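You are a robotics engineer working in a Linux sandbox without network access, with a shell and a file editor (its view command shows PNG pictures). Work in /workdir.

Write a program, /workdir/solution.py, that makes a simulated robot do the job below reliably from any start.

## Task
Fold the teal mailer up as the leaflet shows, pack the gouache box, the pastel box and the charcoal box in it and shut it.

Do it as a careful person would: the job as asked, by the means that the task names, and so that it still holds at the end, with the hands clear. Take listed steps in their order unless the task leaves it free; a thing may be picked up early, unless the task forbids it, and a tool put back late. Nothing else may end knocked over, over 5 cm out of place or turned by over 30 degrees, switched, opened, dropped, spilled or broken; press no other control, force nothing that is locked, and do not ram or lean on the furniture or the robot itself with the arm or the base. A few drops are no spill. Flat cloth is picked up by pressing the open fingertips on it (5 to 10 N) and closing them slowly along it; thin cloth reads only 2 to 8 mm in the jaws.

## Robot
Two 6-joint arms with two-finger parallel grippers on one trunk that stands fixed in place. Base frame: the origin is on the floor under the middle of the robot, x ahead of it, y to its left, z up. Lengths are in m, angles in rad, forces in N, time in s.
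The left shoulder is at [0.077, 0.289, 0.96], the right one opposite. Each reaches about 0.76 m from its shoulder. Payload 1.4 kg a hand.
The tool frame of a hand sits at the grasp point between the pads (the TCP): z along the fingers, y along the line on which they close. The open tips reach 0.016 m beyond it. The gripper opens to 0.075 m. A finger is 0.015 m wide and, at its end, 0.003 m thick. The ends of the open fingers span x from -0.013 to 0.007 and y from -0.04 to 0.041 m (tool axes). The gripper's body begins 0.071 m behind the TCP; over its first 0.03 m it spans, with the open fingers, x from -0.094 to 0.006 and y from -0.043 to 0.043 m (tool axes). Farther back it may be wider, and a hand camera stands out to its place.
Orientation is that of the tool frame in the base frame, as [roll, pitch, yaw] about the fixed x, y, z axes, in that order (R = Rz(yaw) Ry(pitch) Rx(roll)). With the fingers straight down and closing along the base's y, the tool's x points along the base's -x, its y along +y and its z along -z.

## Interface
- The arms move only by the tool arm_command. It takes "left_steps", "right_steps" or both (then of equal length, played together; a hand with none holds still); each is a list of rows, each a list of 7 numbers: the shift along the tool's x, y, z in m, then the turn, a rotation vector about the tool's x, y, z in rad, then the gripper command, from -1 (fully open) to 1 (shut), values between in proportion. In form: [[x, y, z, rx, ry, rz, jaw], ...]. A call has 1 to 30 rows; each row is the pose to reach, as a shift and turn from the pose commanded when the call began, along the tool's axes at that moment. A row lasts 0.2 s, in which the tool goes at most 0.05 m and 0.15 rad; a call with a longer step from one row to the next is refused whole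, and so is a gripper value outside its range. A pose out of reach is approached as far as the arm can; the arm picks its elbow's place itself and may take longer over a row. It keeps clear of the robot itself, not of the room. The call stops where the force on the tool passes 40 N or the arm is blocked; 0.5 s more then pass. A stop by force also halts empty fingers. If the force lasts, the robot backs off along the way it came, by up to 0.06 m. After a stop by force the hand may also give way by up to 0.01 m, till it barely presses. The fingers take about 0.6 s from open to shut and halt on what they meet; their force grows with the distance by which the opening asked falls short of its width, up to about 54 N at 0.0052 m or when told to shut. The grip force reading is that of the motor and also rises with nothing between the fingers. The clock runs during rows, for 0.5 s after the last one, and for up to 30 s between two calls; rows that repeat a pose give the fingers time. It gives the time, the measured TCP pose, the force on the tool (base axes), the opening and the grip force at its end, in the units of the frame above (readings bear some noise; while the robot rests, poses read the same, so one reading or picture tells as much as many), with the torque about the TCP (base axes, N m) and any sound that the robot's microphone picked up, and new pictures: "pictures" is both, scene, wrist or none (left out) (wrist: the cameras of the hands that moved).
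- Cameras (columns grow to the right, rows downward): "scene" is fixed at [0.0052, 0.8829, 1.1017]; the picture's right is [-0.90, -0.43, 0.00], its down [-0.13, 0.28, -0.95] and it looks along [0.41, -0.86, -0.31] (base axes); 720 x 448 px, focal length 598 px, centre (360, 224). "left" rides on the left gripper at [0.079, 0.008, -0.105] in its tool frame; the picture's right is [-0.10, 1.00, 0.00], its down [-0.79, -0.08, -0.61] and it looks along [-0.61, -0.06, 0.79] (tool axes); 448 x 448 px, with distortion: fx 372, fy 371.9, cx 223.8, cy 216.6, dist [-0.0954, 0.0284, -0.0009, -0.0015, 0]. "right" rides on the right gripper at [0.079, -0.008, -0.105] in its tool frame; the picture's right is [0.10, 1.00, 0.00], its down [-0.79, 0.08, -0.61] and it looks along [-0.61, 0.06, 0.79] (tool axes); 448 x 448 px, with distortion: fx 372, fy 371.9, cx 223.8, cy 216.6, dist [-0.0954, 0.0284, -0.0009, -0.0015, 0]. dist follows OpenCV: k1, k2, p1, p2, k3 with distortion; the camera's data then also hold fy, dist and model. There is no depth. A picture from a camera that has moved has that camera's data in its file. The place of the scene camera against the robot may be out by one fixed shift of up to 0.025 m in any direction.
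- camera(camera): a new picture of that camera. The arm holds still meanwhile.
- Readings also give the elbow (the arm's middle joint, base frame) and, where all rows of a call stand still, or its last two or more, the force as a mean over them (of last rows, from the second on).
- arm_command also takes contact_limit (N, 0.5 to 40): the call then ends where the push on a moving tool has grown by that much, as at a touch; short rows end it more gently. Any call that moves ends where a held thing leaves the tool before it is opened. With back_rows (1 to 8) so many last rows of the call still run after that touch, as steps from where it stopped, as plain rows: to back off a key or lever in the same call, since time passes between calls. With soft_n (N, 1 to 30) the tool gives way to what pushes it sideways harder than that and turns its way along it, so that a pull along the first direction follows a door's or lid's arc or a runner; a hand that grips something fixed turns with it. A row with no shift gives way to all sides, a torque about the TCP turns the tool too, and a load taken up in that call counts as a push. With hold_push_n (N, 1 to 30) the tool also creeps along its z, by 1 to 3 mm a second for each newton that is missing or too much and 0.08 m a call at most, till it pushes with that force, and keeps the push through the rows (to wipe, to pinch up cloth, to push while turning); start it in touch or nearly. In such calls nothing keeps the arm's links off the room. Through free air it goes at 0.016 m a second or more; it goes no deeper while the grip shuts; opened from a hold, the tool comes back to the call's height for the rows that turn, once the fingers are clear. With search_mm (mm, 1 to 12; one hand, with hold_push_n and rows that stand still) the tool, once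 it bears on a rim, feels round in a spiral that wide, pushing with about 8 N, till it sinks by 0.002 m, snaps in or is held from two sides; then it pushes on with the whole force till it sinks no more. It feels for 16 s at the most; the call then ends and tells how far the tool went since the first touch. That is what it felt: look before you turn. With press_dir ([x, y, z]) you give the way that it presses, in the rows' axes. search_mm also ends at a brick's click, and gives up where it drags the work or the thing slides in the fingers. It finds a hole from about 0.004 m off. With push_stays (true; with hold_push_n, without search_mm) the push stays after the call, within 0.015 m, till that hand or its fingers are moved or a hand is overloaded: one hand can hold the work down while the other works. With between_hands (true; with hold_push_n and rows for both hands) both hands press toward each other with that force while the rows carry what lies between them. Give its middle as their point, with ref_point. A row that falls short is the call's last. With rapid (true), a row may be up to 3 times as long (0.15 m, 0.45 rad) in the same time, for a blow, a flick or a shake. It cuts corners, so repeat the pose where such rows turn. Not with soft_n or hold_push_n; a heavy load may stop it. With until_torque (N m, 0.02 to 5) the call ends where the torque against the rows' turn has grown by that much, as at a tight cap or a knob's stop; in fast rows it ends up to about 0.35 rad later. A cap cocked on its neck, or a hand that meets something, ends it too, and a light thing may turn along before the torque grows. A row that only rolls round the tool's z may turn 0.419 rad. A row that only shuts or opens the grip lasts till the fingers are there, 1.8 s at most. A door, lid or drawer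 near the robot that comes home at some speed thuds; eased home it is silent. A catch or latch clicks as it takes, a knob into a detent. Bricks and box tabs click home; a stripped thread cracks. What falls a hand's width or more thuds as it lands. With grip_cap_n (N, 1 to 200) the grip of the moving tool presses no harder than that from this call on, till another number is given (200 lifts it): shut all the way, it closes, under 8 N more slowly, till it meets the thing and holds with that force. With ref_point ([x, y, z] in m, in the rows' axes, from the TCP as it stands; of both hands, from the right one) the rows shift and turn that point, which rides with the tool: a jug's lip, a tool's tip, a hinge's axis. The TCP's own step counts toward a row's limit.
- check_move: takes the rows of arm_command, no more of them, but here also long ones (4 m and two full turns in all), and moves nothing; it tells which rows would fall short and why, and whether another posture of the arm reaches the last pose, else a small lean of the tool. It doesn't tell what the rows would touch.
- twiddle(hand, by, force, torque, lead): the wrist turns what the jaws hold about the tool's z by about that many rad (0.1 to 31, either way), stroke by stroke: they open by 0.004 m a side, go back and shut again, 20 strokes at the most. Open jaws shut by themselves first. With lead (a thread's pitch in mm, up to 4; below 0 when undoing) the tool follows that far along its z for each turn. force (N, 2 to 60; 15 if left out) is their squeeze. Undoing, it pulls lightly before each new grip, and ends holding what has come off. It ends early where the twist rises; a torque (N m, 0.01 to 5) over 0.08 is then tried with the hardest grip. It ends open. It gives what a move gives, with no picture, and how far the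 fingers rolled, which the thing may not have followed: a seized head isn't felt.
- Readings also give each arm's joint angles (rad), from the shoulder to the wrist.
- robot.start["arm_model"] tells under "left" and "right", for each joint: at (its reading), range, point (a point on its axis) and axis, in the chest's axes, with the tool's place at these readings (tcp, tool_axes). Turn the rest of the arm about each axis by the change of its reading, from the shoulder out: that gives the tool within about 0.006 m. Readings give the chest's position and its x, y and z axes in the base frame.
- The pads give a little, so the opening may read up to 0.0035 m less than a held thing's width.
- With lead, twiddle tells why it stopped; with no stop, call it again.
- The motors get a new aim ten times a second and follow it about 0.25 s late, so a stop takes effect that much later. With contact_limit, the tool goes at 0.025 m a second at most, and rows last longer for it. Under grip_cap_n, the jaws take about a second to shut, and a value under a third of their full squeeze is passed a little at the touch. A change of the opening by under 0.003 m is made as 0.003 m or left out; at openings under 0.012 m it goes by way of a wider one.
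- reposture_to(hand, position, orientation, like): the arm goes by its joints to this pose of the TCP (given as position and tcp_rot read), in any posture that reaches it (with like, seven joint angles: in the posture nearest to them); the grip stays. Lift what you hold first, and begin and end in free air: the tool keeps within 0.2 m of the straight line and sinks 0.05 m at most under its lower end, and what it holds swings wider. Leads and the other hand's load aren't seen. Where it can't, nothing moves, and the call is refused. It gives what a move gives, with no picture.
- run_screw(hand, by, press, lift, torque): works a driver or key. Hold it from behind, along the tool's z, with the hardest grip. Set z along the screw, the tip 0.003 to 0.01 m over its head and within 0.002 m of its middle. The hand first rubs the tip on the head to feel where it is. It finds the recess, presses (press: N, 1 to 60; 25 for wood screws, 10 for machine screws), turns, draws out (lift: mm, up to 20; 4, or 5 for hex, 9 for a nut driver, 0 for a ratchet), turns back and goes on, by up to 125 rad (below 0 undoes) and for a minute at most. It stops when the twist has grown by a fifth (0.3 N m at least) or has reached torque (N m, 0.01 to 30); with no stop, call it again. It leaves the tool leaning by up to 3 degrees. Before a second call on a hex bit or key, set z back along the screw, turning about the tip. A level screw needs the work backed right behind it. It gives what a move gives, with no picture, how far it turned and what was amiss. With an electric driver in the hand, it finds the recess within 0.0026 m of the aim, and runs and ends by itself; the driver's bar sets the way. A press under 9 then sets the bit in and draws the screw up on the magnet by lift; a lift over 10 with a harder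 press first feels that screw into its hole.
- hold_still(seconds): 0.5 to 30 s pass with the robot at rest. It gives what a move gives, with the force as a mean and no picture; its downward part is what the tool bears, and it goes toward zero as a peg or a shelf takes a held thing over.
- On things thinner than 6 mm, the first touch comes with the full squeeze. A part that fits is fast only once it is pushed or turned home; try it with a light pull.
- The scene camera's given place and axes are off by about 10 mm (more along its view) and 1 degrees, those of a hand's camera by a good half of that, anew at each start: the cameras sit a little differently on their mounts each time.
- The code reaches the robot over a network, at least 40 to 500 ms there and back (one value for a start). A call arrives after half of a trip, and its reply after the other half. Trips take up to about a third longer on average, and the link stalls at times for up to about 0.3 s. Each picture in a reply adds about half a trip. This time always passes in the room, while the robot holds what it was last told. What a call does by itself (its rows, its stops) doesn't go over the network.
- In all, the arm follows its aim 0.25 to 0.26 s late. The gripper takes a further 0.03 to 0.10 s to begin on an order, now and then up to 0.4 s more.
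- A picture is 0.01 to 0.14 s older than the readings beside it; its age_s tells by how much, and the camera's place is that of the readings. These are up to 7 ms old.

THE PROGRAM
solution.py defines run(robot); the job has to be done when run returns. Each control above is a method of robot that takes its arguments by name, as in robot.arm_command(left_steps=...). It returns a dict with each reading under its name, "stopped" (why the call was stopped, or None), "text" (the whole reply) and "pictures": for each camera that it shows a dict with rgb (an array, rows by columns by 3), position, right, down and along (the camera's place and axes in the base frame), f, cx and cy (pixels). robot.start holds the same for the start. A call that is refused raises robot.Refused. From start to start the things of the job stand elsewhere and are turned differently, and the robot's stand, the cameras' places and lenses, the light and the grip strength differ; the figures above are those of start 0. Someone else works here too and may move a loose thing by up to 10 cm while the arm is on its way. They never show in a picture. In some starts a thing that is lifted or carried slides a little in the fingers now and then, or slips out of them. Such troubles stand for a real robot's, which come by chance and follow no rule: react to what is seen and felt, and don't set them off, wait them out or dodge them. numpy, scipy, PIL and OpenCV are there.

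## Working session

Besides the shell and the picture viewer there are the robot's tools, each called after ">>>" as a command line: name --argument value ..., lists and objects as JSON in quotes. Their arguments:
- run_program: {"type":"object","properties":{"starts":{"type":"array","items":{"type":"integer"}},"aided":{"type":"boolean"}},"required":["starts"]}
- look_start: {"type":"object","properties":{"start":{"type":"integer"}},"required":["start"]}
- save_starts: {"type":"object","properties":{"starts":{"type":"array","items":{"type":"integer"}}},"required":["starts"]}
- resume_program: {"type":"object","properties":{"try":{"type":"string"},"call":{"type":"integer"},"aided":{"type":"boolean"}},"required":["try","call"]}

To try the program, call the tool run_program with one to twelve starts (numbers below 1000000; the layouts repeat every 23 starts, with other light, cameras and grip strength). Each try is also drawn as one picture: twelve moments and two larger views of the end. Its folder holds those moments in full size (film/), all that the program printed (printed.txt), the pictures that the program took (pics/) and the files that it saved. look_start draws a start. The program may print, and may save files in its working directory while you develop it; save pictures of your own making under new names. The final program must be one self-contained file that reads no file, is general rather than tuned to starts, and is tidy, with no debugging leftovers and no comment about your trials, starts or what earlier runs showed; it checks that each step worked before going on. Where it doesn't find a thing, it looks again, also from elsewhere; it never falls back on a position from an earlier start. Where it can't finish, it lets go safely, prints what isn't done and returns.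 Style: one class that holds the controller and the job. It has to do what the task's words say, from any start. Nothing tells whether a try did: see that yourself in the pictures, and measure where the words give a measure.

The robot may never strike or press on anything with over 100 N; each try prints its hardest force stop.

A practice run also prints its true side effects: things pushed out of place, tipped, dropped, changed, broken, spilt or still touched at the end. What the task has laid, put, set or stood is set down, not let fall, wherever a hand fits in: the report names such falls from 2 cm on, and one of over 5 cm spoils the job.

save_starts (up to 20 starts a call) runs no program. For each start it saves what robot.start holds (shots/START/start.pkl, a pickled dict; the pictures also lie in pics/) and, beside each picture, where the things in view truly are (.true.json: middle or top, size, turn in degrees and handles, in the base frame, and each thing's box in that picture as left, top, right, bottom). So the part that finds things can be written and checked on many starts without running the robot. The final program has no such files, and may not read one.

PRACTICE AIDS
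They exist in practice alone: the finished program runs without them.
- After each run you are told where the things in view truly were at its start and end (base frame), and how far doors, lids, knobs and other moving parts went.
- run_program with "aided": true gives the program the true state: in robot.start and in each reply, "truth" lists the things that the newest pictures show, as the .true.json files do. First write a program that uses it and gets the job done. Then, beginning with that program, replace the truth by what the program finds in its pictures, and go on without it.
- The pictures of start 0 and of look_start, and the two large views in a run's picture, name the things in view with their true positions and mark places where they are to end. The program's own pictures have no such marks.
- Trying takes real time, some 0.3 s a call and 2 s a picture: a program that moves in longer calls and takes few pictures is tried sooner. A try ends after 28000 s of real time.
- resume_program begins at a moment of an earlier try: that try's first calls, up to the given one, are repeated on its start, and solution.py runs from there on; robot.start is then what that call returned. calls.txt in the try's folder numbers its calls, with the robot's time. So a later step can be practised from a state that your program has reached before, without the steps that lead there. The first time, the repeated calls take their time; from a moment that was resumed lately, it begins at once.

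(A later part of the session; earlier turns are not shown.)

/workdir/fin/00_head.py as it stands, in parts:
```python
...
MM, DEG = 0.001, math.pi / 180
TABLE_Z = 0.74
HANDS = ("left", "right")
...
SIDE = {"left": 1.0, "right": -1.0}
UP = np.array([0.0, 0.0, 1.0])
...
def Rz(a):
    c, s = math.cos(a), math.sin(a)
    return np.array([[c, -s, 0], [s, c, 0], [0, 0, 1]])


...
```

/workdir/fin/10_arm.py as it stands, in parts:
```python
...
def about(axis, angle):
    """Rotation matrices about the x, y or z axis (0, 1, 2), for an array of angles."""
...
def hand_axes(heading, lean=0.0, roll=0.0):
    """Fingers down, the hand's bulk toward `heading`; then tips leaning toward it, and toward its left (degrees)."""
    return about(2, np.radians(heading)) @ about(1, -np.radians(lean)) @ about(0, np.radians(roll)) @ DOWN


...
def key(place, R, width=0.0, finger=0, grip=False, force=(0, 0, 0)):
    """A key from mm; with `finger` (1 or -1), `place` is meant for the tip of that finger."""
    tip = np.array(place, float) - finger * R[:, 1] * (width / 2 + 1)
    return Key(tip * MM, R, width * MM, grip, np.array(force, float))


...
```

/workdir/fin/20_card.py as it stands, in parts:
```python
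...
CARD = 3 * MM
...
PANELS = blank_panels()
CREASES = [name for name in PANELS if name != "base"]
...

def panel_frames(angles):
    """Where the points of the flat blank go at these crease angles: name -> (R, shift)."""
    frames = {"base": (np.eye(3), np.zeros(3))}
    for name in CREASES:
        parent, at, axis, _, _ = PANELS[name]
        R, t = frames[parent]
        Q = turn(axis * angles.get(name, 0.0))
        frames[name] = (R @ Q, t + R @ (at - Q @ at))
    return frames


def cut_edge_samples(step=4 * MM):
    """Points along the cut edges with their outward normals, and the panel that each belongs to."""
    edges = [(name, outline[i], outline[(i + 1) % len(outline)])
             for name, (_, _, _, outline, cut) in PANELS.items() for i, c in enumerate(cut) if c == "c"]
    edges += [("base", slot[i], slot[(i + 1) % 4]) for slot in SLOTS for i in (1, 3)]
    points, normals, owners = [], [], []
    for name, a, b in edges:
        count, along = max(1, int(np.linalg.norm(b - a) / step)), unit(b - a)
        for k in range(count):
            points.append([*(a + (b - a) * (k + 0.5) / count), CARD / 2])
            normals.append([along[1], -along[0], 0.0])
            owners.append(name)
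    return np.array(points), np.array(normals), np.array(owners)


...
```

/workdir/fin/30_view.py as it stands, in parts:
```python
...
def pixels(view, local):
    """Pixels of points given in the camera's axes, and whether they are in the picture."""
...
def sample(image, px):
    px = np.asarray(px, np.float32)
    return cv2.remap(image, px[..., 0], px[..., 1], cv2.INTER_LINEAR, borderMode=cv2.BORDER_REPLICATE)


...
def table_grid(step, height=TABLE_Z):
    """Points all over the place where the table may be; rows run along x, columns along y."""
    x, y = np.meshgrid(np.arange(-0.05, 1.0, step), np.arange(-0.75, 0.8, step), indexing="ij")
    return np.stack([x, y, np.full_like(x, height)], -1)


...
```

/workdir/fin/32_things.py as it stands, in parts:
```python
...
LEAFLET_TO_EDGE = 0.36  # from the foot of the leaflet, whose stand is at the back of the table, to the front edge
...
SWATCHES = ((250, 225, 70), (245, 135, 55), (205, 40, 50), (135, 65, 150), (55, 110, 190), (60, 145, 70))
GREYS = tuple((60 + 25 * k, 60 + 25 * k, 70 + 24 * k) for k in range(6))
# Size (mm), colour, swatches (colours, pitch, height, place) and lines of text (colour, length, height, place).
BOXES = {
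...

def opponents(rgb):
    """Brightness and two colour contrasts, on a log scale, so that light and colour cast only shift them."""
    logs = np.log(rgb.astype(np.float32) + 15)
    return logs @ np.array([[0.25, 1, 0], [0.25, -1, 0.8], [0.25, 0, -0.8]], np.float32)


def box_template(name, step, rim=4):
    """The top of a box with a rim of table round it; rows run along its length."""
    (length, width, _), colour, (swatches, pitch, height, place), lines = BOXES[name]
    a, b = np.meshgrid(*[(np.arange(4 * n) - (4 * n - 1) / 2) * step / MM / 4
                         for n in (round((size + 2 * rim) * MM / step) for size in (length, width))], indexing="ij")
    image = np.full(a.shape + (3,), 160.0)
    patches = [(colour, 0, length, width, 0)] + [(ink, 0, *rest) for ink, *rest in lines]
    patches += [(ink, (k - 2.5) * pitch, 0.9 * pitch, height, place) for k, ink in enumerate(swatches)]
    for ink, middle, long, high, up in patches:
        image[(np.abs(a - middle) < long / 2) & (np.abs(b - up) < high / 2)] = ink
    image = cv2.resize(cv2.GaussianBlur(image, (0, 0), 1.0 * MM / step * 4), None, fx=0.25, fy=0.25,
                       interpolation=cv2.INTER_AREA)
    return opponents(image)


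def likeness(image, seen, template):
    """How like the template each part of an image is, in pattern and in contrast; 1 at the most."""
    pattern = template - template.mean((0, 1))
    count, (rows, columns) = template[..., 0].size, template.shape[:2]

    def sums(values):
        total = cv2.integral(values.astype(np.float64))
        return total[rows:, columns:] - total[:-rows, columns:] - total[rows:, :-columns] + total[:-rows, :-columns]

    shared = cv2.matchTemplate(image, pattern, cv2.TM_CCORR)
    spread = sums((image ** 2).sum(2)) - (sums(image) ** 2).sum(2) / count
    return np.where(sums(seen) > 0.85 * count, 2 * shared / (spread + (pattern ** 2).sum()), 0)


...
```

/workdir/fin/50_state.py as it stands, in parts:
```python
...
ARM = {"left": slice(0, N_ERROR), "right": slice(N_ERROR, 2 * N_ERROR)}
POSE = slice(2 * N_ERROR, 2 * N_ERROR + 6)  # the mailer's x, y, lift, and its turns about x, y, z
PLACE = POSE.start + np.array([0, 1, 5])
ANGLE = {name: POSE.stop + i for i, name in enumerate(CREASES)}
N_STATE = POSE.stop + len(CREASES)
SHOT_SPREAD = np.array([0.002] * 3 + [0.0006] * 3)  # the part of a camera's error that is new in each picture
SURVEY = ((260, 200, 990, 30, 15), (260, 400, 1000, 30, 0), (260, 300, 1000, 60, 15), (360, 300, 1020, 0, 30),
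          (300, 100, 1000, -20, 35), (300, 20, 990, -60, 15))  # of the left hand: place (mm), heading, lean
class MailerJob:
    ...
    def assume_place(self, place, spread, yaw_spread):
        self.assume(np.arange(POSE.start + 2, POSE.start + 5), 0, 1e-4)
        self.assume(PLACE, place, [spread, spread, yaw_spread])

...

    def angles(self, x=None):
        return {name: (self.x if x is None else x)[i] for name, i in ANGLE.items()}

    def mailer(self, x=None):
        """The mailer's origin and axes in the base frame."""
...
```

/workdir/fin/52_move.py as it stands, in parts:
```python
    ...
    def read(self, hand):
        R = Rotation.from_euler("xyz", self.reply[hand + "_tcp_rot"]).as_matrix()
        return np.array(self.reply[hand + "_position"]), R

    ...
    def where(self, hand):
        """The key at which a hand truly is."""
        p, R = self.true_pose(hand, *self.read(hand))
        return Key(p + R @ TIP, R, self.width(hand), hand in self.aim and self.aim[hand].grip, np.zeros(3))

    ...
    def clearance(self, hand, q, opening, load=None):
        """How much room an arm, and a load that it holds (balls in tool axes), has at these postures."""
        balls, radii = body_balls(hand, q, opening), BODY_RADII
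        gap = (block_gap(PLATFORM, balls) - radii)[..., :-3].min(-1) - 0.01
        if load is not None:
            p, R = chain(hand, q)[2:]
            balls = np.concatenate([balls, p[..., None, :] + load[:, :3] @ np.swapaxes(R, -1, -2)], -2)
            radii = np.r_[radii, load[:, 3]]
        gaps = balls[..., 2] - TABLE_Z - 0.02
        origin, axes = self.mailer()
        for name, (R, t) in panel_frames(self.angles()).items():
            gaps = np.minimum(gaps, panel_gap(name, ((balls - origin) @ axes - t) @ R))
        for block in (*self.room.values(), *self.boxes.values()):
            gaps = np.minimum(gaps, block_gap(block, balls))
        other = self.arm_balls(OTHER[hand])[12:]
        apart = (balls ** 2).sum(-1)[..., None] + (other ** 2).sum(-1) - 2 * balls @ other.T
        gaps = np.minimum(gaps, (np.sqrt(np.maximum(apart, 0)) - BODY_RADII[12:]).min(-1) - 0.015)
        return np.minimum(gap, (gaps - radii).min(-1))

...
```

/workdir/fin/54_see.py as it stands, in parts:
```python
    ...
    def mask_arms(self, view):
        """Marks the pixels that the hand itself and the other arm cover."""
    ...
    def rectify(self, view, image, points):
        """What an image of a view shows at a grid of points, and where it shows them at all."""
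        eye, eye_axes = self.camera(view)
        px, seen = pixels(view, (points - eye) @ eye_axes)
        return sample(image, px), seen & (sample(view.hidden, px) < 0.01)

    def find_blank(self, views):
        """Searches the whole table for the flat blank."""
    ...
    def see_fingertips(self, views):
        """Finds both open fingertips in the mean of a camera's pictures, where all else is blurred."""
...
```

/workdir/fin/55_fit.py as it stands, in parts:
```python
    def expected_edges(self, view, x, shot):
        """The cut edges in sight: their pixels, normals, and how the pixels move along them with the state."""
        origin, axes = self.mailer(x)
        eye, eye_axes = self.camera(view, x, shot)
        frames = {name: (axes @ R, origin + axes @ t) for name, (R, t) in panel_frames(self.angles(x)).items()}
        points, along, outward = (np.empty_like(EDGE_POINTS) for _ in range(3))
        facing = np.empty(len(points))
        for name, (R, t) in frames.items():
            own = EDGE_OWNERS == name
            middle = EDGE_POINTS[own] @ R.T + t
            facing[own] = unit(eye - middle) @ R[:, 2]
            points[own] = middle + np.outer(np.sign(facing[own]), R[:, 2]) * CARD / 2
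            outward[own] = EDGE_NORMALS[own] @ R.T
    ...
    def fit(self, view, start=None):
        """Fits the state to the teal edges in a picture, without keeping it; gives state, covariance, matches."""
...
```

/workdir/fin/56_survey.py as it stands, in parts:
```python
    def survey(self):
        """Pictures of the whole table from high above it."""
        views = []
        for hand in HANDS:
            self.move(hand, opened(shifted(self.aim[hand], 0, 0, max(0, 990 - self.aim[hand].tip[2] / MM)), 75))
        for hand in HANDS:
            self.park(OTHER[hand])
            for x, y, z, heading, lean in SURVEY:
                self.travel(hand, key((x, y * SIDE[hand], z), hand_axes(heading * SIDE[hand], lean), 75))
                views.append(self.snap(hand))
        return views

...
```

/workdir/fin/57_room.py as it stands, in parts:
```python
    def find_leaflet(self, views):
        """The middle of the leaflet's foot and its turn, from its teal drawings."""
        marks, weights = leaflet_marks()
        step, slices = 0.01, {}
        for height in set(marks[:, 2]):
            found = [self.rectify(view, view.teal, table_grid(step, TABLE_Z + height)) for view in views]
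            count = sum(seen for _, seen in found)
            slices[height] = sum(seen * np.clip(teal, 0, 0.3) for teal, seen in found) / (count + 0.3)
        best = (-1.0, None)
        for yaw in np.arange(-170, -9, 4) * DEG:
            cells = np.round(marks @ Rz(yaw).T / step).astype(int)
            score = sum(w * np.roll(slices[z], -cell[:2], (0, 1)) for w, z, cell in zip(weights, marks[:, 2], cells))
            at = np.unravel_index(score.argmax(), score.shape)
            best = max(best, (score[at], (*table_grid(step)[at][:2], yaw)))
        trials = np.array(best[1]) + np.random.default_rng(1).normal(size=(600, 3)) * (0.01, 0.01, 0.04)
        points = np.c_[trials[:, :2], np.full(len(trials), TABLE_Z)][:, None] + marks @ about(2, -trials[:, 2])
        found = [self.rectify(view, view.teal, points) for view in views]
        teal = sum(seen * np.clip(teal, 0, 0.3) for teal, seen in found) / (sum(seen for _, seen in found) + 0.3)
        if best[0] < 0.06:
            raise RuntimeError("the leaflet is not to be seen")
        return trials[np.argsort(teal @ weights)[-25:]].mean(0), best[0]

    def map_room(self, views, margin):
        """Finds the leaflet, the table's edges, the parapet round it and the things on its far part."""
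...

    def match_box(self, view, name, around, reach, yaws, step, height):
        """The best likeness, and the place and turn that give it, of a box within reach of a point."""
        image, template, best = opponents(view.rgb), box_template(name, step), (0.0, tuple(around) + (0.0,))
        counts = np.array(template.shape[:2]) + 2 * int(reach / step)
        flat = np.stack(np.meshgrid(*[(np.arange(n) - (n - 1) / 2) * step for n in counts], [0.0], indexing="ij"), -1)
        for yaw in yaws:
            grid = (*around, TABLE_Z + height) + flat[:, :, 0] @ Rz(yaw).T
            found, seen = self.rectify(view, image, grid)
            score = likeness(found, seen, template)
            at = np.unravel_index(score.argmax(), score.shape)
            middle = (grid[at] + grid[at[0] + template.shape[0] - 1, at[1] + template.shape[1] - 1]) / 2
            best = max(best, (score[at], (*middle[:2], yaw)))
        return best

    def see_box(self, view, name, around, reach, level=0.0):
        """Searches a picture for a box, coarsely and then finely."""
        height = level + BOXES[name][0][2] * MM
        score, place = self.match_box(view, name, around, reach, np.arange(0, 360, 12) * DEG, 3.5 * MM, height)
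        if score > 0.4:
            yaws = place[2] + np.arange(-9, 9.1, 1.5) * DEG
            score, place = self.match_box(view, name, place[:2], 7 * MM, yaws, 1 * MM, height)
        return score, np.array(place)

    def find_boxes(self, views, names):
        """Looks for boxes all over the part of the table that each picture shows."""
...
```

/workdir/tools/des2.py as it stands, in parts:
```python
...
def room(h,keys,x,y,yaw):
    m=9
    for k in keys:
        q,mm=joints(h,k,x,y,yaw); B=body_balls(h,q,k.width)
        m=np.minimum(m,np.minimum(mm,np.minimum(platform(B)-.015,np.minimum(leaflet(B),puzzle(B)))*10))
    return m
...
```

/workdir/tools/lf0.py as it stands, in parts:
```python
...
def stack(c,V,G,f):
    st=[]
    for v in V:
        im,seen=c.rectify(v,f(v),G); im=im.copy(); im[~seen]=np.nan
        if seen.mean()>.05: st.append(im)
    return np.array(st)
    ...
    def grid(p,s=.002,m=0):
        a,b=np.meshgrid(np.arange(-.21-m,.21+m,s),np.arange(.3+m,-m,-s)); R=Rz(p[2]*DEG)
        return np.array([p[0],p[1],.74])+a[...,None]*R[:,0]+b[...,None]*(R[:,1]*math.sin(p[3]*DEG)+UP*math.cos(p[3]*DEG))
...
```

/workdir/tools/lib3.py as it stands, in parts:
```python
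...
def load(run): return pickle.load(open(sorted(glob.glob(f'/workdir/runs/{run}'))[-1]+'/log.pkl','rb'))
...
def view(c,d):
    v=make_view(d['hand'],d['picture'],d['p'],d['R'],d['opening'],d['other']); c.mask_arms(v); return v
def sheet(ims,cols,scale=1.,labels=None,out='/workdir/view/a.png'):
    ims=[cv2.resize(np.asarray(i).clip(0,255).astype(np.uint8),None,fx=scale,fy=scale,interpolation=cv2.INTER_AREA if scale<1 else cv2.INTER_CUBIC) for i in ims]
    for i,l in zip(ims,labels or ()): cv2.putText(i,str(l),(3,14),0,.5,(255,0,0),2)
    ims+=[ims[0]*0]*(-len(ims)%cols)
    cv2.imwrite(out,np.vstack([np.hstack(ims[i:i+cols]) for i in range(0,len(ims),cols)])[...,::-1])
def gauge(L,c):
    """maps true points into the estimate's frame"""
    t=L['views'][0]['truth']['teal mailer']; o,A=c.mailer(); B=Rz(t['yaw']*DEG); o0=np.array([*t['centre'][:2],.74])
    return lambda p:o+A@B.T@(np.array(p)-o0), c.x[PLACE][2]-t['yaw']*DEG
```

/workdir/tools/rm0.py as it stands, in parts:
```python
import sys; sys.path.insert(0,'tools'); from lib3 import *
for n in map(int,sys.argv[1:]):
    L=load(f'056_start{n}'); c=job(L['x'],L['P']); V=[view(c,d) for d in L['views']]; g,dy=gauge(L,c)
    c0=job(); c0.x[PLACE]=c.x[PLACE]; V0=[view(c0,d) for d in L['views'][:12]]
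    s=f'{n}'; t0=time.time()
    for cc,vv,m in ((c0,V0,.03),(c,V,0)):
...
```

```bash
cd /workdir && cat > tools/bx1.py <<'E'
import sys; sys.path.insert(0,'tools'); from lib3 import *
acc={n:[] for n in BOXES}; shown=[]
for n in (0,1,9,11,16,17,18,19,21):
    L=load(f'056_start{n}'); c=job(L['x'],L['P']); V=[view(c,d) for d in L['views'][:12]]; g,dy=gauge(L,c)
    for name in BOXES:
        t=L['truth'][name+' box']; p=g(t['centre']); T=box_template(name,.001,0); h=t['foot_top_z'][1]-.74
        for v in V:
            old=box_template; box_template=lambda a,b:T
            sc,pl=c.match_box(v,name,p[:2],.008,t['yaw']*DEG+dy+np.arange(-2,2.1,1)*DEG,.001,h); box_template=old
            if sc>.3 and np.linalg.norm(v.place-p)<.6:
                fl=np.stack(np.meshgrid(*[(np.arange(k+16)-(k+15)/2)*.001 for k in T.shape[:2]],[0.],indexing='ij'),-1)[:,:,0]
                im,s=c.rectify(v,v.rgb,(*pl[:2],.74+h)+fl@Rz(pl[2]).T); w=np.percentile(v.light[v.hidden<.01],85)
                acc[name].append((sc,im/w*200))
                if name=='charcoal': shown.append(np.rot90(im))
ims=[]
for name in BOXES:
    print(name,np.sort([a[0] for a in acc[name]]).round(2)); m=np.median([a[1] for a in acc[name]],0); T=box_template(name,.001,8)
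    ims+=[np.pad(np.rot90(m),((0,66-m.shape[1]),(0,141-m.shape[0]),(0,0)))]
    k=m.shape[0]//2; print(m[k-25:k+25].mean(0)[::3].round().astype(int).tolist())
    print(m[:,m.shape[1]//2+int(BOXES[name][2][3])][::6].round().astype(int).tolist())
sheet(ims+[np.pad(i,((0,18),(0,0),(0,0))) for i in shown[:17]],5,2)
E
python3 tools/bx1.py
```

```text
gouache [0.36 0.5  0.58 0.6  0.6  0.65 0.66 0.66 0.66 0.7  0.71 0.72 0.72 0.76 0.77 0.77 0.77 0.81 0.81 0.81 0.81 0.82 0.82 0.82 0.84 0.84 0.85 0.85 0.87 0.87 0.88 0.88 0.89 0.89]
[[148, 141, 128], [138, 133, 123], [174, 168, 159], [227, 216, 202], [216, 191, 182], [172, 129, 129], [172, 129, 129], [215, 194, 187], [237, 227, 214], [224, 217, 205], [177, 170, 161], [177, 169, 160], [196, 188, 176], [235, 226, 212], [238, 231, 215], [230, 221, 206], [219, 209, 194], [232, 223, 208], [238, 230, 215], [211, 201, 184], [189, 180, 160], [187, 178, 159]]
[[185, 173, 147], [180, 175, 159], [235, 229, 214], [240, 228, 162], [240, 225, 101], [233, 173, 101], [231, 150, 87], [199, 82, 73], [196, 87, 98], [141, 83, 151], [149, 127, 186], [74, 123, 185], [120, 170, 156], [85, 153, 87], [224, 228, 204], [238, 230, 212], [191, 184, 164]]
pastel [0.43 0.43 0.57 0.57 0.6  0.61 0.64 0.67 0.68 0.68 0.69 0.71 0.71 0.71 0.72 0.72 0.73 0.73 0.75 0.76 0.79]
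[[180, 166, 147], [180, 144, 122], [196, 128, 76], [219, 146, 86], [201, 121, 95], [172, 99, 104], [180, 104, 99], [220, 136, 84], [230, 145, 69], [214, 135, 67], [184, 115, 60], [182, 114, 60], [219, 137, 68], [232, 145, 66], [224, 141, 66], [207, 128, 60], [212, 131, 61], [229, 145, 69], [213, 142, 76], [179, 132, 110], [182, 172, 160], [187, 182, 169]]
[[170, 156, 139], [178, 146, 117], [228, 144, 64], [232, 159, 64], [254, 218, 70], [250, 205, 73], [244, 141, 54], [243, 137, 58], [206, 58, 49], [203, 56, 51], [153, 70, 123], [143, 75, 139], [106, 113, 160], [79, 116, 172], [112, 141, 99], [86, 144, 64], [194, 150, 69], [233, 147, 69], [208, 148, 77], [197, 166, 107]]
charcoal [0.35 0.36 0.37 0.38 0.39 0.4  0.4  0.41 0.42 0.42 0.42 0.43 0.45 0.46 0.46 0.46 0.48 0.48 0.49 0.5  0.61 0.63 0.63]
[[99, 98, 94], [57, 60, 62], [61, 57, 55], [70, 68, 72], [112, 110, 112], [103, 99, 100], [105, 101, 101], [143, 137, 134], [142, 136, 131], [133, 127, 124], [105, 102, 101], [109, 106, 103], [103, 100, 97], [99, 99, 101], [153, 150, 141], [170, 167, 156]]
[[184, 179, 168], [84, 80, 92], [56, 59, 65], [56, 57, 64], [57, 58, 65], [59, 61, 63], [61, 61, 67], [77, 72, 80], [80, 80, 81], [77, 76, 81], [105, 101, 103], [104, 102, 104], [112, 108, 110], [130, 122, 125], [121, 117, 121], [143, 139, 139], [149, 146, 143], [133, 129, 127], [171, 167, 165], [172, 166, 162], [65, 64, 71], [58, 56, 63], [63, 62, 61], [176, 169, 153]]
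```

View /workdir/view/a.png

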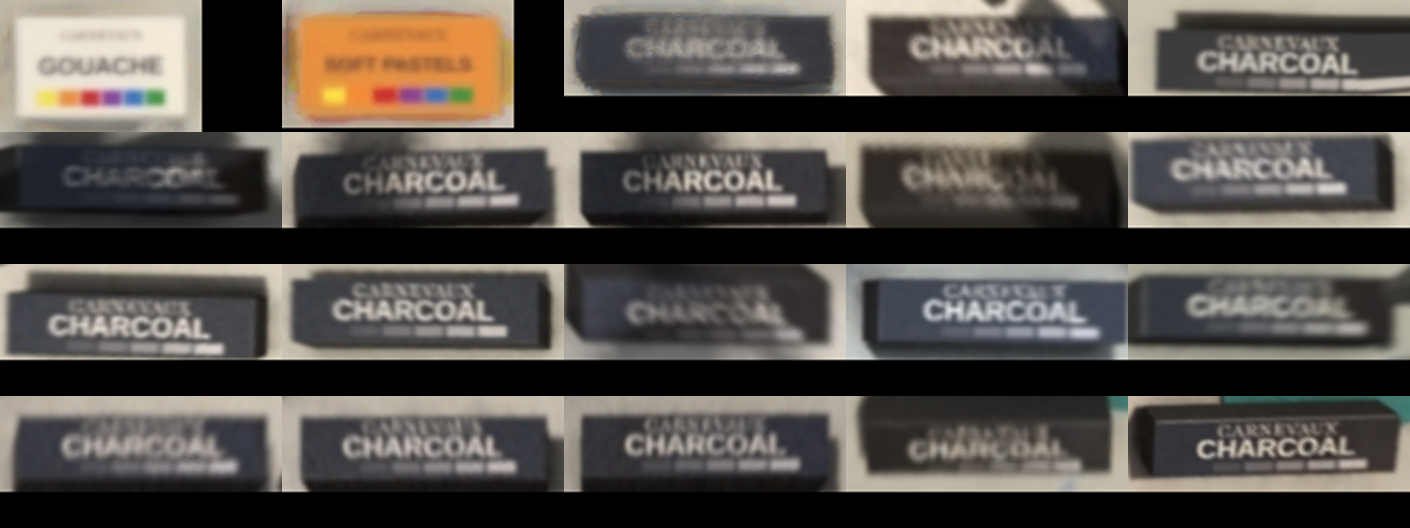

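```bash
cd /workdir && python3 - <<'E'
p='fin/32_things.py'; s=open(p).read()
a=s.index('# Size (mm)'); b=s.index('def opponents')
s=s[:a]+'''# Size (mm), colour, ink, the name's words with length and height, and the swatches: colours, pitch, height, place.
BOXES = {
    "gouache": ((85, 50, 17), (238, 231, 216), (60, 55, 55), ("GOUACHE", 62, 9.5), (SWATCHES, 10.9, 8.3, -15.8)),
    "pastel": ((100, 48, 17), (232, 145, 66), (85, 55, 40), ("SOFT PASTELS", 73, 8), (SWATCHES, 12.7, 8, -15.5)),
    "charcoal": ((125, 32, 16), (50, 52, 60), (205, 200, 195), ("CHARCOAL", 80, 10), (GREYS, 16, 5, -10.2)),
}


'''+s[b:]
a=s.index('def box_template'); b=s.index('def likeness')
s=s[:a]+'''def box_template(name, step):
    """The print on the top of a box, without its rim; rows run along its length."""
    (length, width, _), colour, ink, (words, long, high), (swatches, pitch, height, place) = BOXES[name]
    rows, columns = (round((size - 5) * MM / step) for size in (length, width))
    a, b = np.meshgrid(*[(np.arange(6 * n) - (6 * n - 1) / 2) * step / MM / 6 for n in (rows, columns)], indexing="ij")
    image = np.zeros(a.shape + (3,), np.float32) + colour
    for k, swatch in enumerate(swatches):
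        image[(np.abs(a - (k - 2.5) * pitch) < 0.45 * pitch) & (np.abs(b - place) < height / 2)] = swatch
    for text, long, high, place, bold in ((words, long, high, 0, 9), ("CARNEVAUX", 48 if width > 40 else 60, 5.5,
                                                                      0.31 * width, 4)):
        letters = cv2.putText(np.zeros((100, 600), np.uint8), text, (10, 70), cv2.FONT_HERSHEY_SIMPLEX, 2, 1, bold)
        x, y, w, h = cv2.boundingRect(letters)
        image[sample(letters, np.dstack([x + w * (0.5 + a / long), y + h * (0.5 - (b - place) / high)])) > 0] = ink
    image = cv2.GaussianBlur(image, (0, 0), max(0.5, 1.3 * MM / step) * 6)
    return opponents(cv2.resize(image, (columns, rows), interpolation=cv2.INTER_AREA))


'''+s[b:]
open(p,'w').write(s)
p='fin/57_room.py'; s=open(p).read()
s=s.replace('''        image, template, best = opponents(view.rgb), box_template(name, step), (0.0, tuple(around) + (0.0,))
''','''        distance = np.linalg.norm(view.place - (*around, TABLE_Z))
        image = opponents(cv2.GaussianBlur(view.rgb, (0, 0), max(0.4 * step, 0.7 * MM) * view.focal[0] / distance))
        template, best = box_template(name, step), (0.0, (*around, 0.0))
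''')
s=s.replace("np.arange(0, 360, 12) * DEG, 3.5 * MM","np.arange(0, 360, 8) * DEG, 3 * MM").replace("np.arange(-9, 9.1, 1.5)","np.arange(-6, 6.1, 1.5)").replace("place[:2], 7 * MM","place[:2], 9 * MM")
s=s.replace('''            at = np.unravel_index(score.argmax(), score.shape)
            best = max(best, (score[at], (*table_grid(step)[at][:2], yaw)))
''','''            score = score * (grid @ Rz(yaw)[:, 1] > LEAFLET_TO_EDGE + 0.08)
            at = np.unravel_index(score.argmax(), score.shape)
            best = max(best, (score[at], (*grid[at][:2], yaw)))
''').replace("best = (-1.0, None)","best, grid = (-1.0, None), table_grid(step)")
open(p,'w').write(s)
p='tools/rm0.py'; s=open(p).read()
s=s.replace("V=[view(c,d) for d in L['views']]; g,dy","V=[view(c,d) for d in L['views']]\n    for v in V[:12]: c.x,c.P,_=c.fit(v)\n    g,dy")
open(p,'w').write(s)
E
python3 tools/rm0.py 0 1 5 9 10 11 > /tmp/a & python3 tools/rm0.py 15 16 17 18 19 21 > /tmp/b; wait; cat /tmp/a /tmp/b | cut -c1-150
```

```text
0 | foot [ 0.564 -0.23 ] -88.3 s0.11 end 0.205 others -0.823 | foot [ 0.593 -0.226] -90.8 s0.15 end 0.210 others -0.763 1.2s
     gou 0.92/2/1 0.91/1/1 0.85/2/1 0.82/0/1 0.65/168/81 0.42/349/-149 0.37/198/78
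     pas 0.92/2/1 0.91/1/-1 0.87/3/1 0.79/2/1 0.57/5/-12 0.53/171/-77 0.35/696/102
     cha 0.87/2/1 0.79/3/-1 0.74/480/153 0.73/483/161 0.72/471/161 0.70/518/137
     19.0s
1 | foot [ 0.619 -0.338] -91.8 s0.13 end 0.205 others -0.798 | foot [ 0.585 -0.337] -92.1 s0.16 end 0.205 others -0.768 1.2s
     gou 0.79/3/-0 0.78/3/-0 0.72/4/-0 0.72/2/-0 0.67/4/-0 0.40/674/-26 0.33/191/150
     pas 0.70/3/-1 0.54/227/143 0.51/227/143 0.47/228/143 0.43/227/144 0.37/224/140 0.36/543/-132
     cha 0.85/2/-1 0.84/4/-1 0.70/210/-171 0.69/68/-118 0.65/232/1 0.58/371/-60 0.57/761/-48
     18.4s
15 | foot [ 0.641 -0.014] -43.9 s0.06 end 0.200 others -1.000 | foot [ 0.742 -0.   ] -43.4 s0.08 end 0.180 others -1.000 1.1s
     gou 0.62/75/-2 0.57/202/-82 0.56/200/-82 0.52/66/-0 0.48/95/-2 0.38/321/105 0.35/326/97
     pas 0.81/52/-1 0.76/4/-1 0.75/5/-1 0.38/607/-30 0.37/603/-30 0.37/681/66 0.37/607/-22
     cha 0.92/4/0 0.87/4/0 0.80/51/0 0.74/364/-133 0.74/366/-136 0.71/403/136 0.71/345/135
     16.6s
16 | foot [ 0.558 -0.228] -87.7 s0.11 end 0.210 others -0.763 | foot [ 0.592 -0.237] -91.1 s0.17 end 0.220 others -0.778 1.3s
     gou 0.96/5/0 0.96/7/0 0.94/5/0 0.70/2/0 0.62/1/0 0.39/358/63 0.39/359/58
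     pas 0.97/5/0 0.92/5/0 0.89/2/0 0.81/1/0 0.58/110/155 0.37/604/91 0.36/563/171
     cha 0.91/1/-1 0.81/6/1 0.71/527/30 0.64/367/-2 0.64/272/148 0.60/364/146 0.54/678/-65
     18.8s
17 | foot [ 0.595 -0.319] -90.3 s0.09 end 0.205 others -0.758 | foot [ 0.647 -0.331] -91.6 s0.18 end 0.205 others -0.768 1.0s
     gou 0.93/4/-2 0.90/5/-2 0.84/4/-2 0.82/4/-0 0.74/5/-0 0.66/191/-50 0.40/701/115
     pas 0.98/2/0 0.97/4/0 0.95/2/0 0.79/1/0 0.57/198/50 0.46/197/50 0.36/596/-99
     cha 0.95/4/0 0.94/2/0 0.92/2/0 0.88/2/0 0.75/384/50 0.72/422/-44 0.72/419/-43
     13.1s
18 | foot [ 0.473 -0.267] -89.6 s0.07 end 0.200 others -0.763 | foot [ 0.54  -0.279] -90.5 s0.16 end 0.205 others -0.768 0.9s
     gou 0.98/6/-0 0.97/4/-0 0.97/4/-0 0.87/4/-0 0.38/826/-10 0.34/374/-82 0.34/390/-74
     pas 0.97/4/1 0.65/126/-44 0.65/127/-44 0.56/129/-46 0.37/533/-118 0.36/549/-110 0.36/540/-118
     cha 0.89/4/-0 0.76/267/-121 0.73/321/-79 0.73/327/-76 0.71/374/-173 0.71/362/-170 0.71/755/-74
     13.7s
19 | foot [ 0.641 -0.236] -92.1 s0.10 end 0.220 others -0.763 | foot [ 0.64  -0.232] -92.0 s0.17 end 0.210 others -0.763 0.8s
     gou 0.92/6/1 0.91/5/1 0.91/2/1 0.80/1/-0 0.62/2/1 0.39/632/-156 0.34/348/60
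     pas 0.97/1/-0 0.58/209/105 0.56/208/105 0.55/203/105 0.37/484/126 0.37/485/126 0.35/461/62
     cha 0.97/5/-0 0.93/5/-0 0.88/3/-0 0.87/2/-0 0.68/81/-138 0.54/796/11
     11.6s
21 | foot [ 0.614 -0.004] -51.3 s0.09 end 0.230 others -1.000 | foot [ 0.663 -0.02 ] -45.5 s0.20 end 0.200 others -1.000 0.7s
     gou 0.92/2/-1 0.89/2/-1 0.86/0/-1 0.65/175/47 0.39/365/-161 0.38/458/7 0.38/364/-153
     pas 0.94/2/0 0.84/1/-1 0.82/2/0 0.54/179/-48 0.38/304/-32 0.36/640/16 0.36/629/32
     cha 0.95/3/0 0.94/1/0 0.68/46/-135 0.68/135/-91 0.65/48/-134 0.62/294/-149 0.58/296/-114
     11.2sTraceback (most recent call last):
  File "/workdir/tools/rm0.py", line 9, in <module>
    cc.map_room(vv,m); T=cc.table; f=T.centre+T.axes@[0,.07,0]; lf=cc.room['leaflet']; foot=lf.centre-lf.axes@[0,.05,.15]; a=(T.centre-foot)@T.axes[:,0]
    ~~~~~~~~~~~^^^^^^
  File "fin", line 944, in map_room
  File "fin", line 939, in find_leaflet
RuntimeError: the leaflet is not to be seen
```

```bash
cd /workdir && python3 - <<'E'
p='fin/20_card.py'; s=open(p).read()
a=s.index('def panel_frames'); b=s.index('def cut_edge_samples')
s=s[:a]+'''def panel_frames(angles):
    """Where the points of the flat blank go at crease angles (an array, or degrees by name): name -> (R, shift)."""
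    if isinstance(angles, dict):
        angles = np.array([angles.get(name, 0.0) for name in CREASES]) * DEG
    frames = {"base": (about(0, 0 * angles[..., 0]), 0 * angles[..., :3])}
    for k, name in enumerate(CREASES):
        parent, at, axis, _, _ = PANELS[name]
        R, t = frames[parent]
        Q = R @ about(int(axis[0] == 0), axis.sum() * angles[..., k])
        frames[name] = (Q, t + (R - Q) @ at)
    return frames


def panel_corners(angles):
    """The corners of all panels, one panel after the other, in the mailer's axes."""
    return np.concatenate([t[..., None, :] + np.insert(PANELS[name][3], 2, CARD / 2, 1) @ np.swapaxes(R, -1, -2)
                           for name, (R, t) in panel_frames(angles).items()], -2)


CORNER_ENDS = np.cumsum([len(panel[3]) for panel in PANELS.values()])[:-1]


'''+s[b:]
open(p,'w').write(s)
p='fin/50_state.py'; s=open(p).read()
s=s.replace('''    def angles(self, x=None):
        return {name: (self.x if x is None else x)[i] for name, i in ANGLE.items()}

''','').replace("N_STATE = POSE.stop + len(CREASES)\n","N_STATE = POSE.stop + len(CREASES)\nANGLES = slice(POSE.stop, N_STATE)\n")
a=s.index('SURVEY ='); b=s.index('\n\nclass')
s=s[:a]+'''SURVEY = {  # places (mm), headings and leans from which the hands see the whole table
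    "left": ((320, 300, 990, 100, -10), (400, 300, 1030, 40, 20), (240, 360, 1000, 0, 10), (260, 200, 990, 30, 15),
             (360, 200, 1000, -60, 10), (360, 100, 1030, -60, 20), (300, 100, 1000, -20, 35)),
    "right": ((280, -200, 990, -100, -10), (320, -200, 990, -60, 20), (280, -360, 1010, 20, 10),
              (400, -200, 1030, 0, 20), (400, -100, 1030, 20, 20), (360, -200, 1000, 60, 10), (300, -20, 990, 60, 15)),
}
'''+s[b:]
open(p,'w').write(s)
for p in ('fin/52_move.py','fin/55_fit.py'):
    s=open(p).read(); s=s.replace('self.angles()','self.x[ANGLES]').replace('self.angles(x)','x[ANGLES]'); open(p,'w').write(s)
p='fin/56_survey.py'; s=open(p).read()
s=s.replace("in SURVEY:","in SURVEY[hand]:").replace("key((x, y * SIDE[hand], z), hand_axes(heading * SIDE[hand], lean), 75)","key((x, y, z), hand_axes(heading, lean), 75)")
open(p,'w').write(s)
p='fin/57_room.py'; s=open(p).read()
s=s.replace('''yaws, 1 * MM, height)
        return''','''yaws, 1 * MM, height)
            score = (score + self.match_box(view, name, place[:2], 1 * MM, place[2:], 1 * MM, height, True)[0]) / 2
        return''').replace("step, height):","step, height, detail=False):").replace('''            score = likeness(found, seen, template)
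''','''            score = likeness(sharpened(found), seen, sharpened(template)) if detail else likeness(found, seen, template)
''')
open(p,'w').write(s)
p='fin/32_things.py'; s=open(p).read()
s=s.replace('def likeness','''def sharpened(image):
    return image - cv2.GaussianBlur(image, (0, 0), 3)


def likeness''')
open(p,'w').write(s)
E
cat > fin/55_search.py <<'E'
    def corner_pixels(self, view, states):
        """The pixels of all panels' corners, for each of many states."""
        error = states[:, ARM[view.hand]] @ view.terms.T
        eye, eye_axes = view.place + error[:, 3:], Rotation.from_rotvec(error[:, :3]).as_matrix() @ view.axes
        origin = states[:, POSE][:, :3] + TABLE_Z * UP
        points = panel_corners(states[:, ANGLES]) @ about(2, -states[:, PLACE[2]]) + (origin - eye)[:, None]
        return pixels(view, points @ eye_axes)

    def outline_scores(self, view, states, shrink=4):
        """How much teal, less how much else, the mailer covers in a picture in each state; and all the teal there is."""
        votes = np.clip((view.teal - 0.28) * 10, -1, 1) * (view.hidden < 0.01)
        votes = cv2.resize(votes, None, fx=1 / shrink, fy=1 / shrink, interpolation=cv2.INTER_AREA)
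        corners = np.round(((self.corner_pixels(view, states)[0] + 0.5) / shrink - 0.5) * 16).astype(np.int32)
        scores = np.empty(len(states))
        for n, outlines in enumerate(zip(*np.split(corners, CORNER_ENDS, 1))):
            shape = np.zeros(votes.shape, np.uint8)
            for outline in outlines:
                cv2.fillConvexPoly(shape, outline, 1, shift=4)
            scores[n] = (votes * shape).sum()
        return scores, np.maximum(votes, 0).sum()

    def search(self, views):
        """The state, among the likely ones, in which the mailer's outline best matches the teal in the pictures."""
        values, vectors = np.linalg.eigh(self.P)
        steps = (vectors * np.sqrt(np.maximum(values, 0))).T
        effects = []
        for view in views:
            px, seen = self.corner_pixels(view, self.x + np.r_[0 * steps[:1], 0.01 * steps])
            effects.append((px[1:] - px[0]).reshape(len(steps), -1) * np.repeat(np.where(seen[0], 100, 10), 2))
        ways, strengths, _ = np.linalg.svd(np.hstack(effects), full_matrices=False)
        steps = ways[:, :np.clip((strengths > 10).sum(), 1, 12)].T @ steps
        random, best = np.random.default_rng(1), np.zeros((1, len(steps)))
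        for count, spread in ((300, 1.3), (150, 0.6), (150, 0.35), (100, 0.2), (100, 0.1), (100, 0.05)):
            moves = random.normal(size=(count, len(steps))) * (random.random((count, len(steps))) < 0.5 + spread / 2)
            trials = np.r_[best, best.mean(0)[None], best[random.integers(len(best), size=count)] + spread * moves]
            scores = sum(self.outline_scores(view, self.x + trials @ steps)[0] for view in views)
            best = trials[np.argsort(6 * (trials ** 2).sum(1) - scores)[:10]]
        return self.x + best[0] @ steps

E
cat > tools/cal0.py <<'E'
import sys; sys.path.insert(0,'tools'); from lib3 import *
for n in map(int,sys.argv[1:]):
    L=load(f'056_start{n}'); c=job(); V=[view(c,d) for d in L['views']]; t0=time.time()
    place,sc=c.find_blank(V[:12]); c.assume_place(place,.02,.08)
    for h in HANDS: c.see_fingertips([v for v in V[:12] if v.hand==h])
    for v in V: c.mask_arms(v)
    cover=[c.outline_scores(v,c.x[None])[0][0] for v in V]; s=''
    for part in (sorted(range(12),key=lambda i:-cover[i]),range(12,len(V))):
        for i in part:
            if cover[i]<100 and i<12: continue
            v=V[i]; x=c.search([v]); x,P,m=c.fit(v,x); a,b=c.outline_scores(v,x[None]); e=len(c.expected_edges(v,x,0)[0]); s+=f'{v.hand[0]}{len(m)}/{e} '
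            if len(m)>25: c.x,c.P=x,P
        try: c.map_room(V[:max(part)+1],0); T=c.table; lf=c.room['leaflet']; foot=lf.centre-lf.axes@[0,.05,.15]; a=(T.centre-foot)@T.axes[:,0]; s+=f'\n   foot {foot[:2]} {math.atan2(T.axes[1,0],T.axes[0,0])/DEG:.1f} s{c.score:.2f} end {a+T.half[0]:.3f} others {a-T.half[0]:.3f}\n   '
        except Exception as e: s+='\n   NO LEAFLET\n   '
    g,dy=gauge(L,c); t1=time.time()
    for name,l in c.find_boxes(V[:12],BOXES).items():
        t=L['truth'][name+' box']; p=g(t['centre'])
        s+=name[:3]+' '+' '.join(f"{sc:.2f}/{np.linalg.norm(pl[:2]-p[:2])*1000:.0f}" for sc,pl in sorted(l,key=lambda x:-x[0])[:5])+'  '
    print(n,s,f'{t1-t0:.0f}s'); pickle.dump(dict(x=c.x,P=c.P,room=[(k,tuple(b)) for k,b in c.room.items()],table=tuple(c.table),boxes={k:(*g(L['truth'][k+' box']['centre'])[:2],L['truth'][k+' box']['yaw']*DEG+dy) for k in BOXES}),open(f'view/room{n}.pkl','wb'))
E
python3 tools/cal0.py 0 1 5 9 10 11 > /tmp/a & python3 tools/cal0.py 15 16 17 18 19 21 > /tmp/b; wait; cat /tmp/a /tmp/b | cut -c1-170
```

```text
0 l209/405 r243/543 l154/226 l113/161 r136/250 l133/218 
   foot [ 0.589 -0.232] -92.7 s0.15 end 0.215 others -0.773
   r183/435 r141/389 r118/456 r137/409 r131/398 r180/501 r122/290 r115/300 r129/429 l57/234 l86/265 l67/228 l84/252 l63/273 l125/277 l129/409 l101/392 l45/172 
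   foot [ 0.591 -0.228] -90.3 s0.15 end 0.205 others -0.768
   gou 0.88/2 0.87/3 0.76/3 0.75/1 0.60/168  pas 0.89/2 0.83/1 0.76/1 0.68/5 0.46/170  cha 0.83/2 0.75/0 0.39/479 0.38/518 0.38/482   5s
1 r219/369 l151/254 l193/281 r187/314 l152/209 l104/135 r85/137 l37/41 r80/127 l87/117 
   foot [ 0.588 -0.335] -92.2 s0.16 end 0.205 others -0.768
   r190/440 r205/435 r151/457 r151/423 r132/329 r125/411 r125/316 r102/427 r203/503 l80/244 l39/134 l140/446 l194/417 l61/240 l114/415 l115/296 l121/326 l31/136 
   foot [ 0.585 -0.337] -92.1 s0.16 end 0.205 others -0.768
   gou 0.82/3 0.82/3 0.72/3 0.72/2 0.65/3  pas 0.73/3 0.52/227 0.49/227 0.42/227 0.40/227  cha 0.85/3 0.84/3 0.42/68 0.38/233 0.38/210   5s
5 l198/299 r245/438 l116/172 l116/160 r92/148 l71/75 l23/25 
   foot [0.71  0.048] -48.5 s0.13 end 0.265 others -1.000
   r77/171 r131/460 r192/458 r105/392 r113/449 r123/454 r192/409 r222/464 r159/406 l162/318 l102/351 l182/381 l71/263 l79/288 l58/183 l139/429 l127/262 l114/369 
   foot [0.712 0.052] -47.3 s0.13 end 0.260 others -1.000
   gou 0.90/4 0.88/5 0.83/1 0.70/3 0.63/1  pas 0.84/9 0.72/7 0.59/317 0.57/315 0.51/7  cha 0.85/8 0.78/2 0.72/6 0.43/436 0.41/500   5s
9 l220/343 r242/442 l112/211 l92/137 l104/150 l114/165 l75/99 r127/165 
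   foot [ 0.588 -0.192] -91.4 s0.16 end 0.295 others -0.678
   r124/299 r129/425 r138/355 r108/396 r234/498 r105/387 r125/292 r136/270 r133/390 l205/441 l69/258 l43/177 l158/353 l102/299 l110/293 l126/346 l31/175 l128/354 
   foot [ 0.585 -0.194] -91.4 s0.16 end 0.295 others -0.683
   gou 0.89/3 0.88/2 0.86/3 0.40/670 0.40/259  pas 0.74/2 0.57/131 0.53/133 0.37/571 0.36/605  cha 0.90/5 0.89/6 0.86/3 0.48/10 0.39/196   5s
10 r224/391 l139/233 l81/100 l80/105 r96/143 
   foot [0.698 0.01 ] -45.5 s0.18 end 0.200 others -1.000
   r216/478 r168/490 r156/417 r159/437 r164/411 r151/355 r178/496 r145/449 r147/356 l89/277 l41/326 l168/392 l107/271 l81/250 l85/252 l80/261 l117/434 l39/204 
   foot [0.698 0.01 ] -45.3 s0.18 end 0.200 others -1.000
   gou 0.69/9 0.60/2 0.59/2 0.56/2 0.49/211  pas 0.87/1 0.74/3 0.67/9 0.39/207 0.39/209  cha 0.86/5 0.82/2 0.82/2 0.80/2 0.79/8   4s
11 l207/372 l128/260 l143/204 r268/543 r96/207 l92/150 
   foot [ 0.63  -0.212] -90.9 s0.20 end 0.225 others -0.753
   r96/347 r67/391 r104/403 r117/295 r114/271 r56/374 r115/390 r147/496 r26/451 l67/198 l165/405 l156/364 l117/296 l89/246 l126/313 l83/325 l95/367 l128/366 
   foot [ 0.634 -0.218] -90.3 s0.20 end 0.225 others -0.758
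   gou 0.91/2 0.88/1 0.88/11 0.58/234 0.55/233  pas 0.88/13 0.85/16 0.77/6 0.76/4 0.74/3  cha 0.90/17 0.90/8 0.69/3 0.35/274 0.35/281   3s
15 r214/405 l157/248 l38/146 l62/102 l50/95 l70/141 l73/116 r64/131 
   foot [0.759 0.008] -42.2 s0.19 end 0.195 others -1.000
   r44/267 r24/214 r8/117 r191/465 r87/346 r124/364 r114/335 r134/332 r153/414 l56/312 l130/367 l94/258 l64/228 l75/232 l73/245 l46/239 l90/375 l31/179 
   foot [ 0.751 -0.017] -44.4 s0.19 end 0.185 others -1.000
   gou 0.70/4 0.64/6 0.59/4 0.52/203 0.49/201  pas 0.87/2 0.70/4 0.69/3 0.40/194 0.38/609  cha 0.79/4 0.73/4 0.67/3 0.66/5 0.40/365   5s
16 l160/401 r304/540 r189/335 l102/238 l79/105 l100/175 l100/208 l27/49 
   foot [ 0.59  -0.237] -91.3 s0.17 end 0.225 others -0.778
   r112/339 r125/323 r139/320 r140/383 r95/435 r91/293 r186/427 r117/470 r190/495 l168/384 l107/348 l76/327 l110/311 l126/345 l46/309 l75/376 l76/428 l89/398 
   foot [ 0.592 -0.236] -91.6 s0.17 end 0.220 others -0.773
   gou 0.94/6 0.92/7 0.90/4 0.56/3 0.49/2  pas 0.94/6 0.90/5 0.81/1 0.72/1 0.53/110  cha 0.67/6 0.54/3 0.39/527 0.34/367 0.33/364   5s
17 r120/220 l133/239 r111/225 l105/186 l181/285 r138/287 l71/96 r71/141 
   foot [ 0.645 -0.332] -91.8 s0.18 end 0.205 others -0.768
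   r197/481 r63/299 r137/340 r98/445 r147/497 r127/420 r233/519 r99/300 r171/474 l91/274 l59/229 l122/466 l112/225 l72/253 l145/439 l113/397 l93/389 l64/233 
   foot [ 0.645 -0.331] -91.8 s0.18 end 0.205 others -0.768
   gou 0.89/4 0.83/5 0.75/3 0.73/4 0.64/4  pas 0.94/2 0.93/3 0.90/2 0.69/1 0.50/198  cha 0.89/3 0.89/2 0.80/1 0.73/2 0.40/385   5s
18 r206/312 l111/169 l127/212 l107/170 l57/71 r59/113 r113/140 l20/25 
   foot [ 0.54  -0.279] -90.5 s0.17 end 0.205 others -0.768
   r109/341 r95/261 r57/306 r76/283 r171/450 r102/420 r109/314 r118/297 r212/471 l105/362 l182/394 l74/262 l49/197 l94/264 l165/353 l74/255 l60/290 l79/244 
   foot [ 0.54 -0.28] -90.3 s0.16 end 0.205 others -0.768
   gou 0.96/4 0.95/6 0.94/4 0.77/3 0.38/826  pas 0.94/4 0.60/126 0.59/126 0.48/129 0.37/533  cha 0.81/4 0.42/266 0.40/327 0.39/327 0.39/321   5s
19 l246/504 r277/543 r176/354 l110/162 l133/244 l132/251 l68/146 
   foot [ 0.641 -0.236] -91.1 s0.17 end 0.205 others -0.773
   r134/320 r123/348 r111/253 r160/362 r187/415 r167/416 r139/325 r134/401 r249/529 l156/387 l143/372 l111/331 l106/357 l134/372 l64/320 l113/399 l112/446 l80/416 
   foot [ 0.641 -0.232] -91.7 s0.17 end 0.210 others -0.763
   gou 0.86/5 0.86/2 0.85/5 0.70/3 0.51/2  pas 0.93/2 0.54/208 0.52/208 0.51/203 0.37/484  cha 0.91/5 0.82/5 0.71/4 0.71/3 0.41/81   4s
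21 l218/322 r287/501 l110/161 l125/159 r114/184 l58/74 
   foot [ 0.665 -0.014] -44.9 s0.20 end 0.195 others -1.000
   r162/465 r186/469 r218/502 r121/417 r164/385 r108/384 r184/430 r158/342 r177/459 l150/349 l87/264 l81/233 l142/307 l90/237 l95/206 l63/251 l42/180 l144/403 
   foot [ 0.664 -0.02 ] -45.3 s0.20 end 0.195 others -1.000
   gou 0.88/1 0.83/2 0.79/1 0.57/175 0.39/365  pas 0.89/1 0.82/4 0.79/1 0.47/178 0.39/304  cha 0.90/2 0.90/3 0.38/46 0.37/294 0.37/135   3s
```

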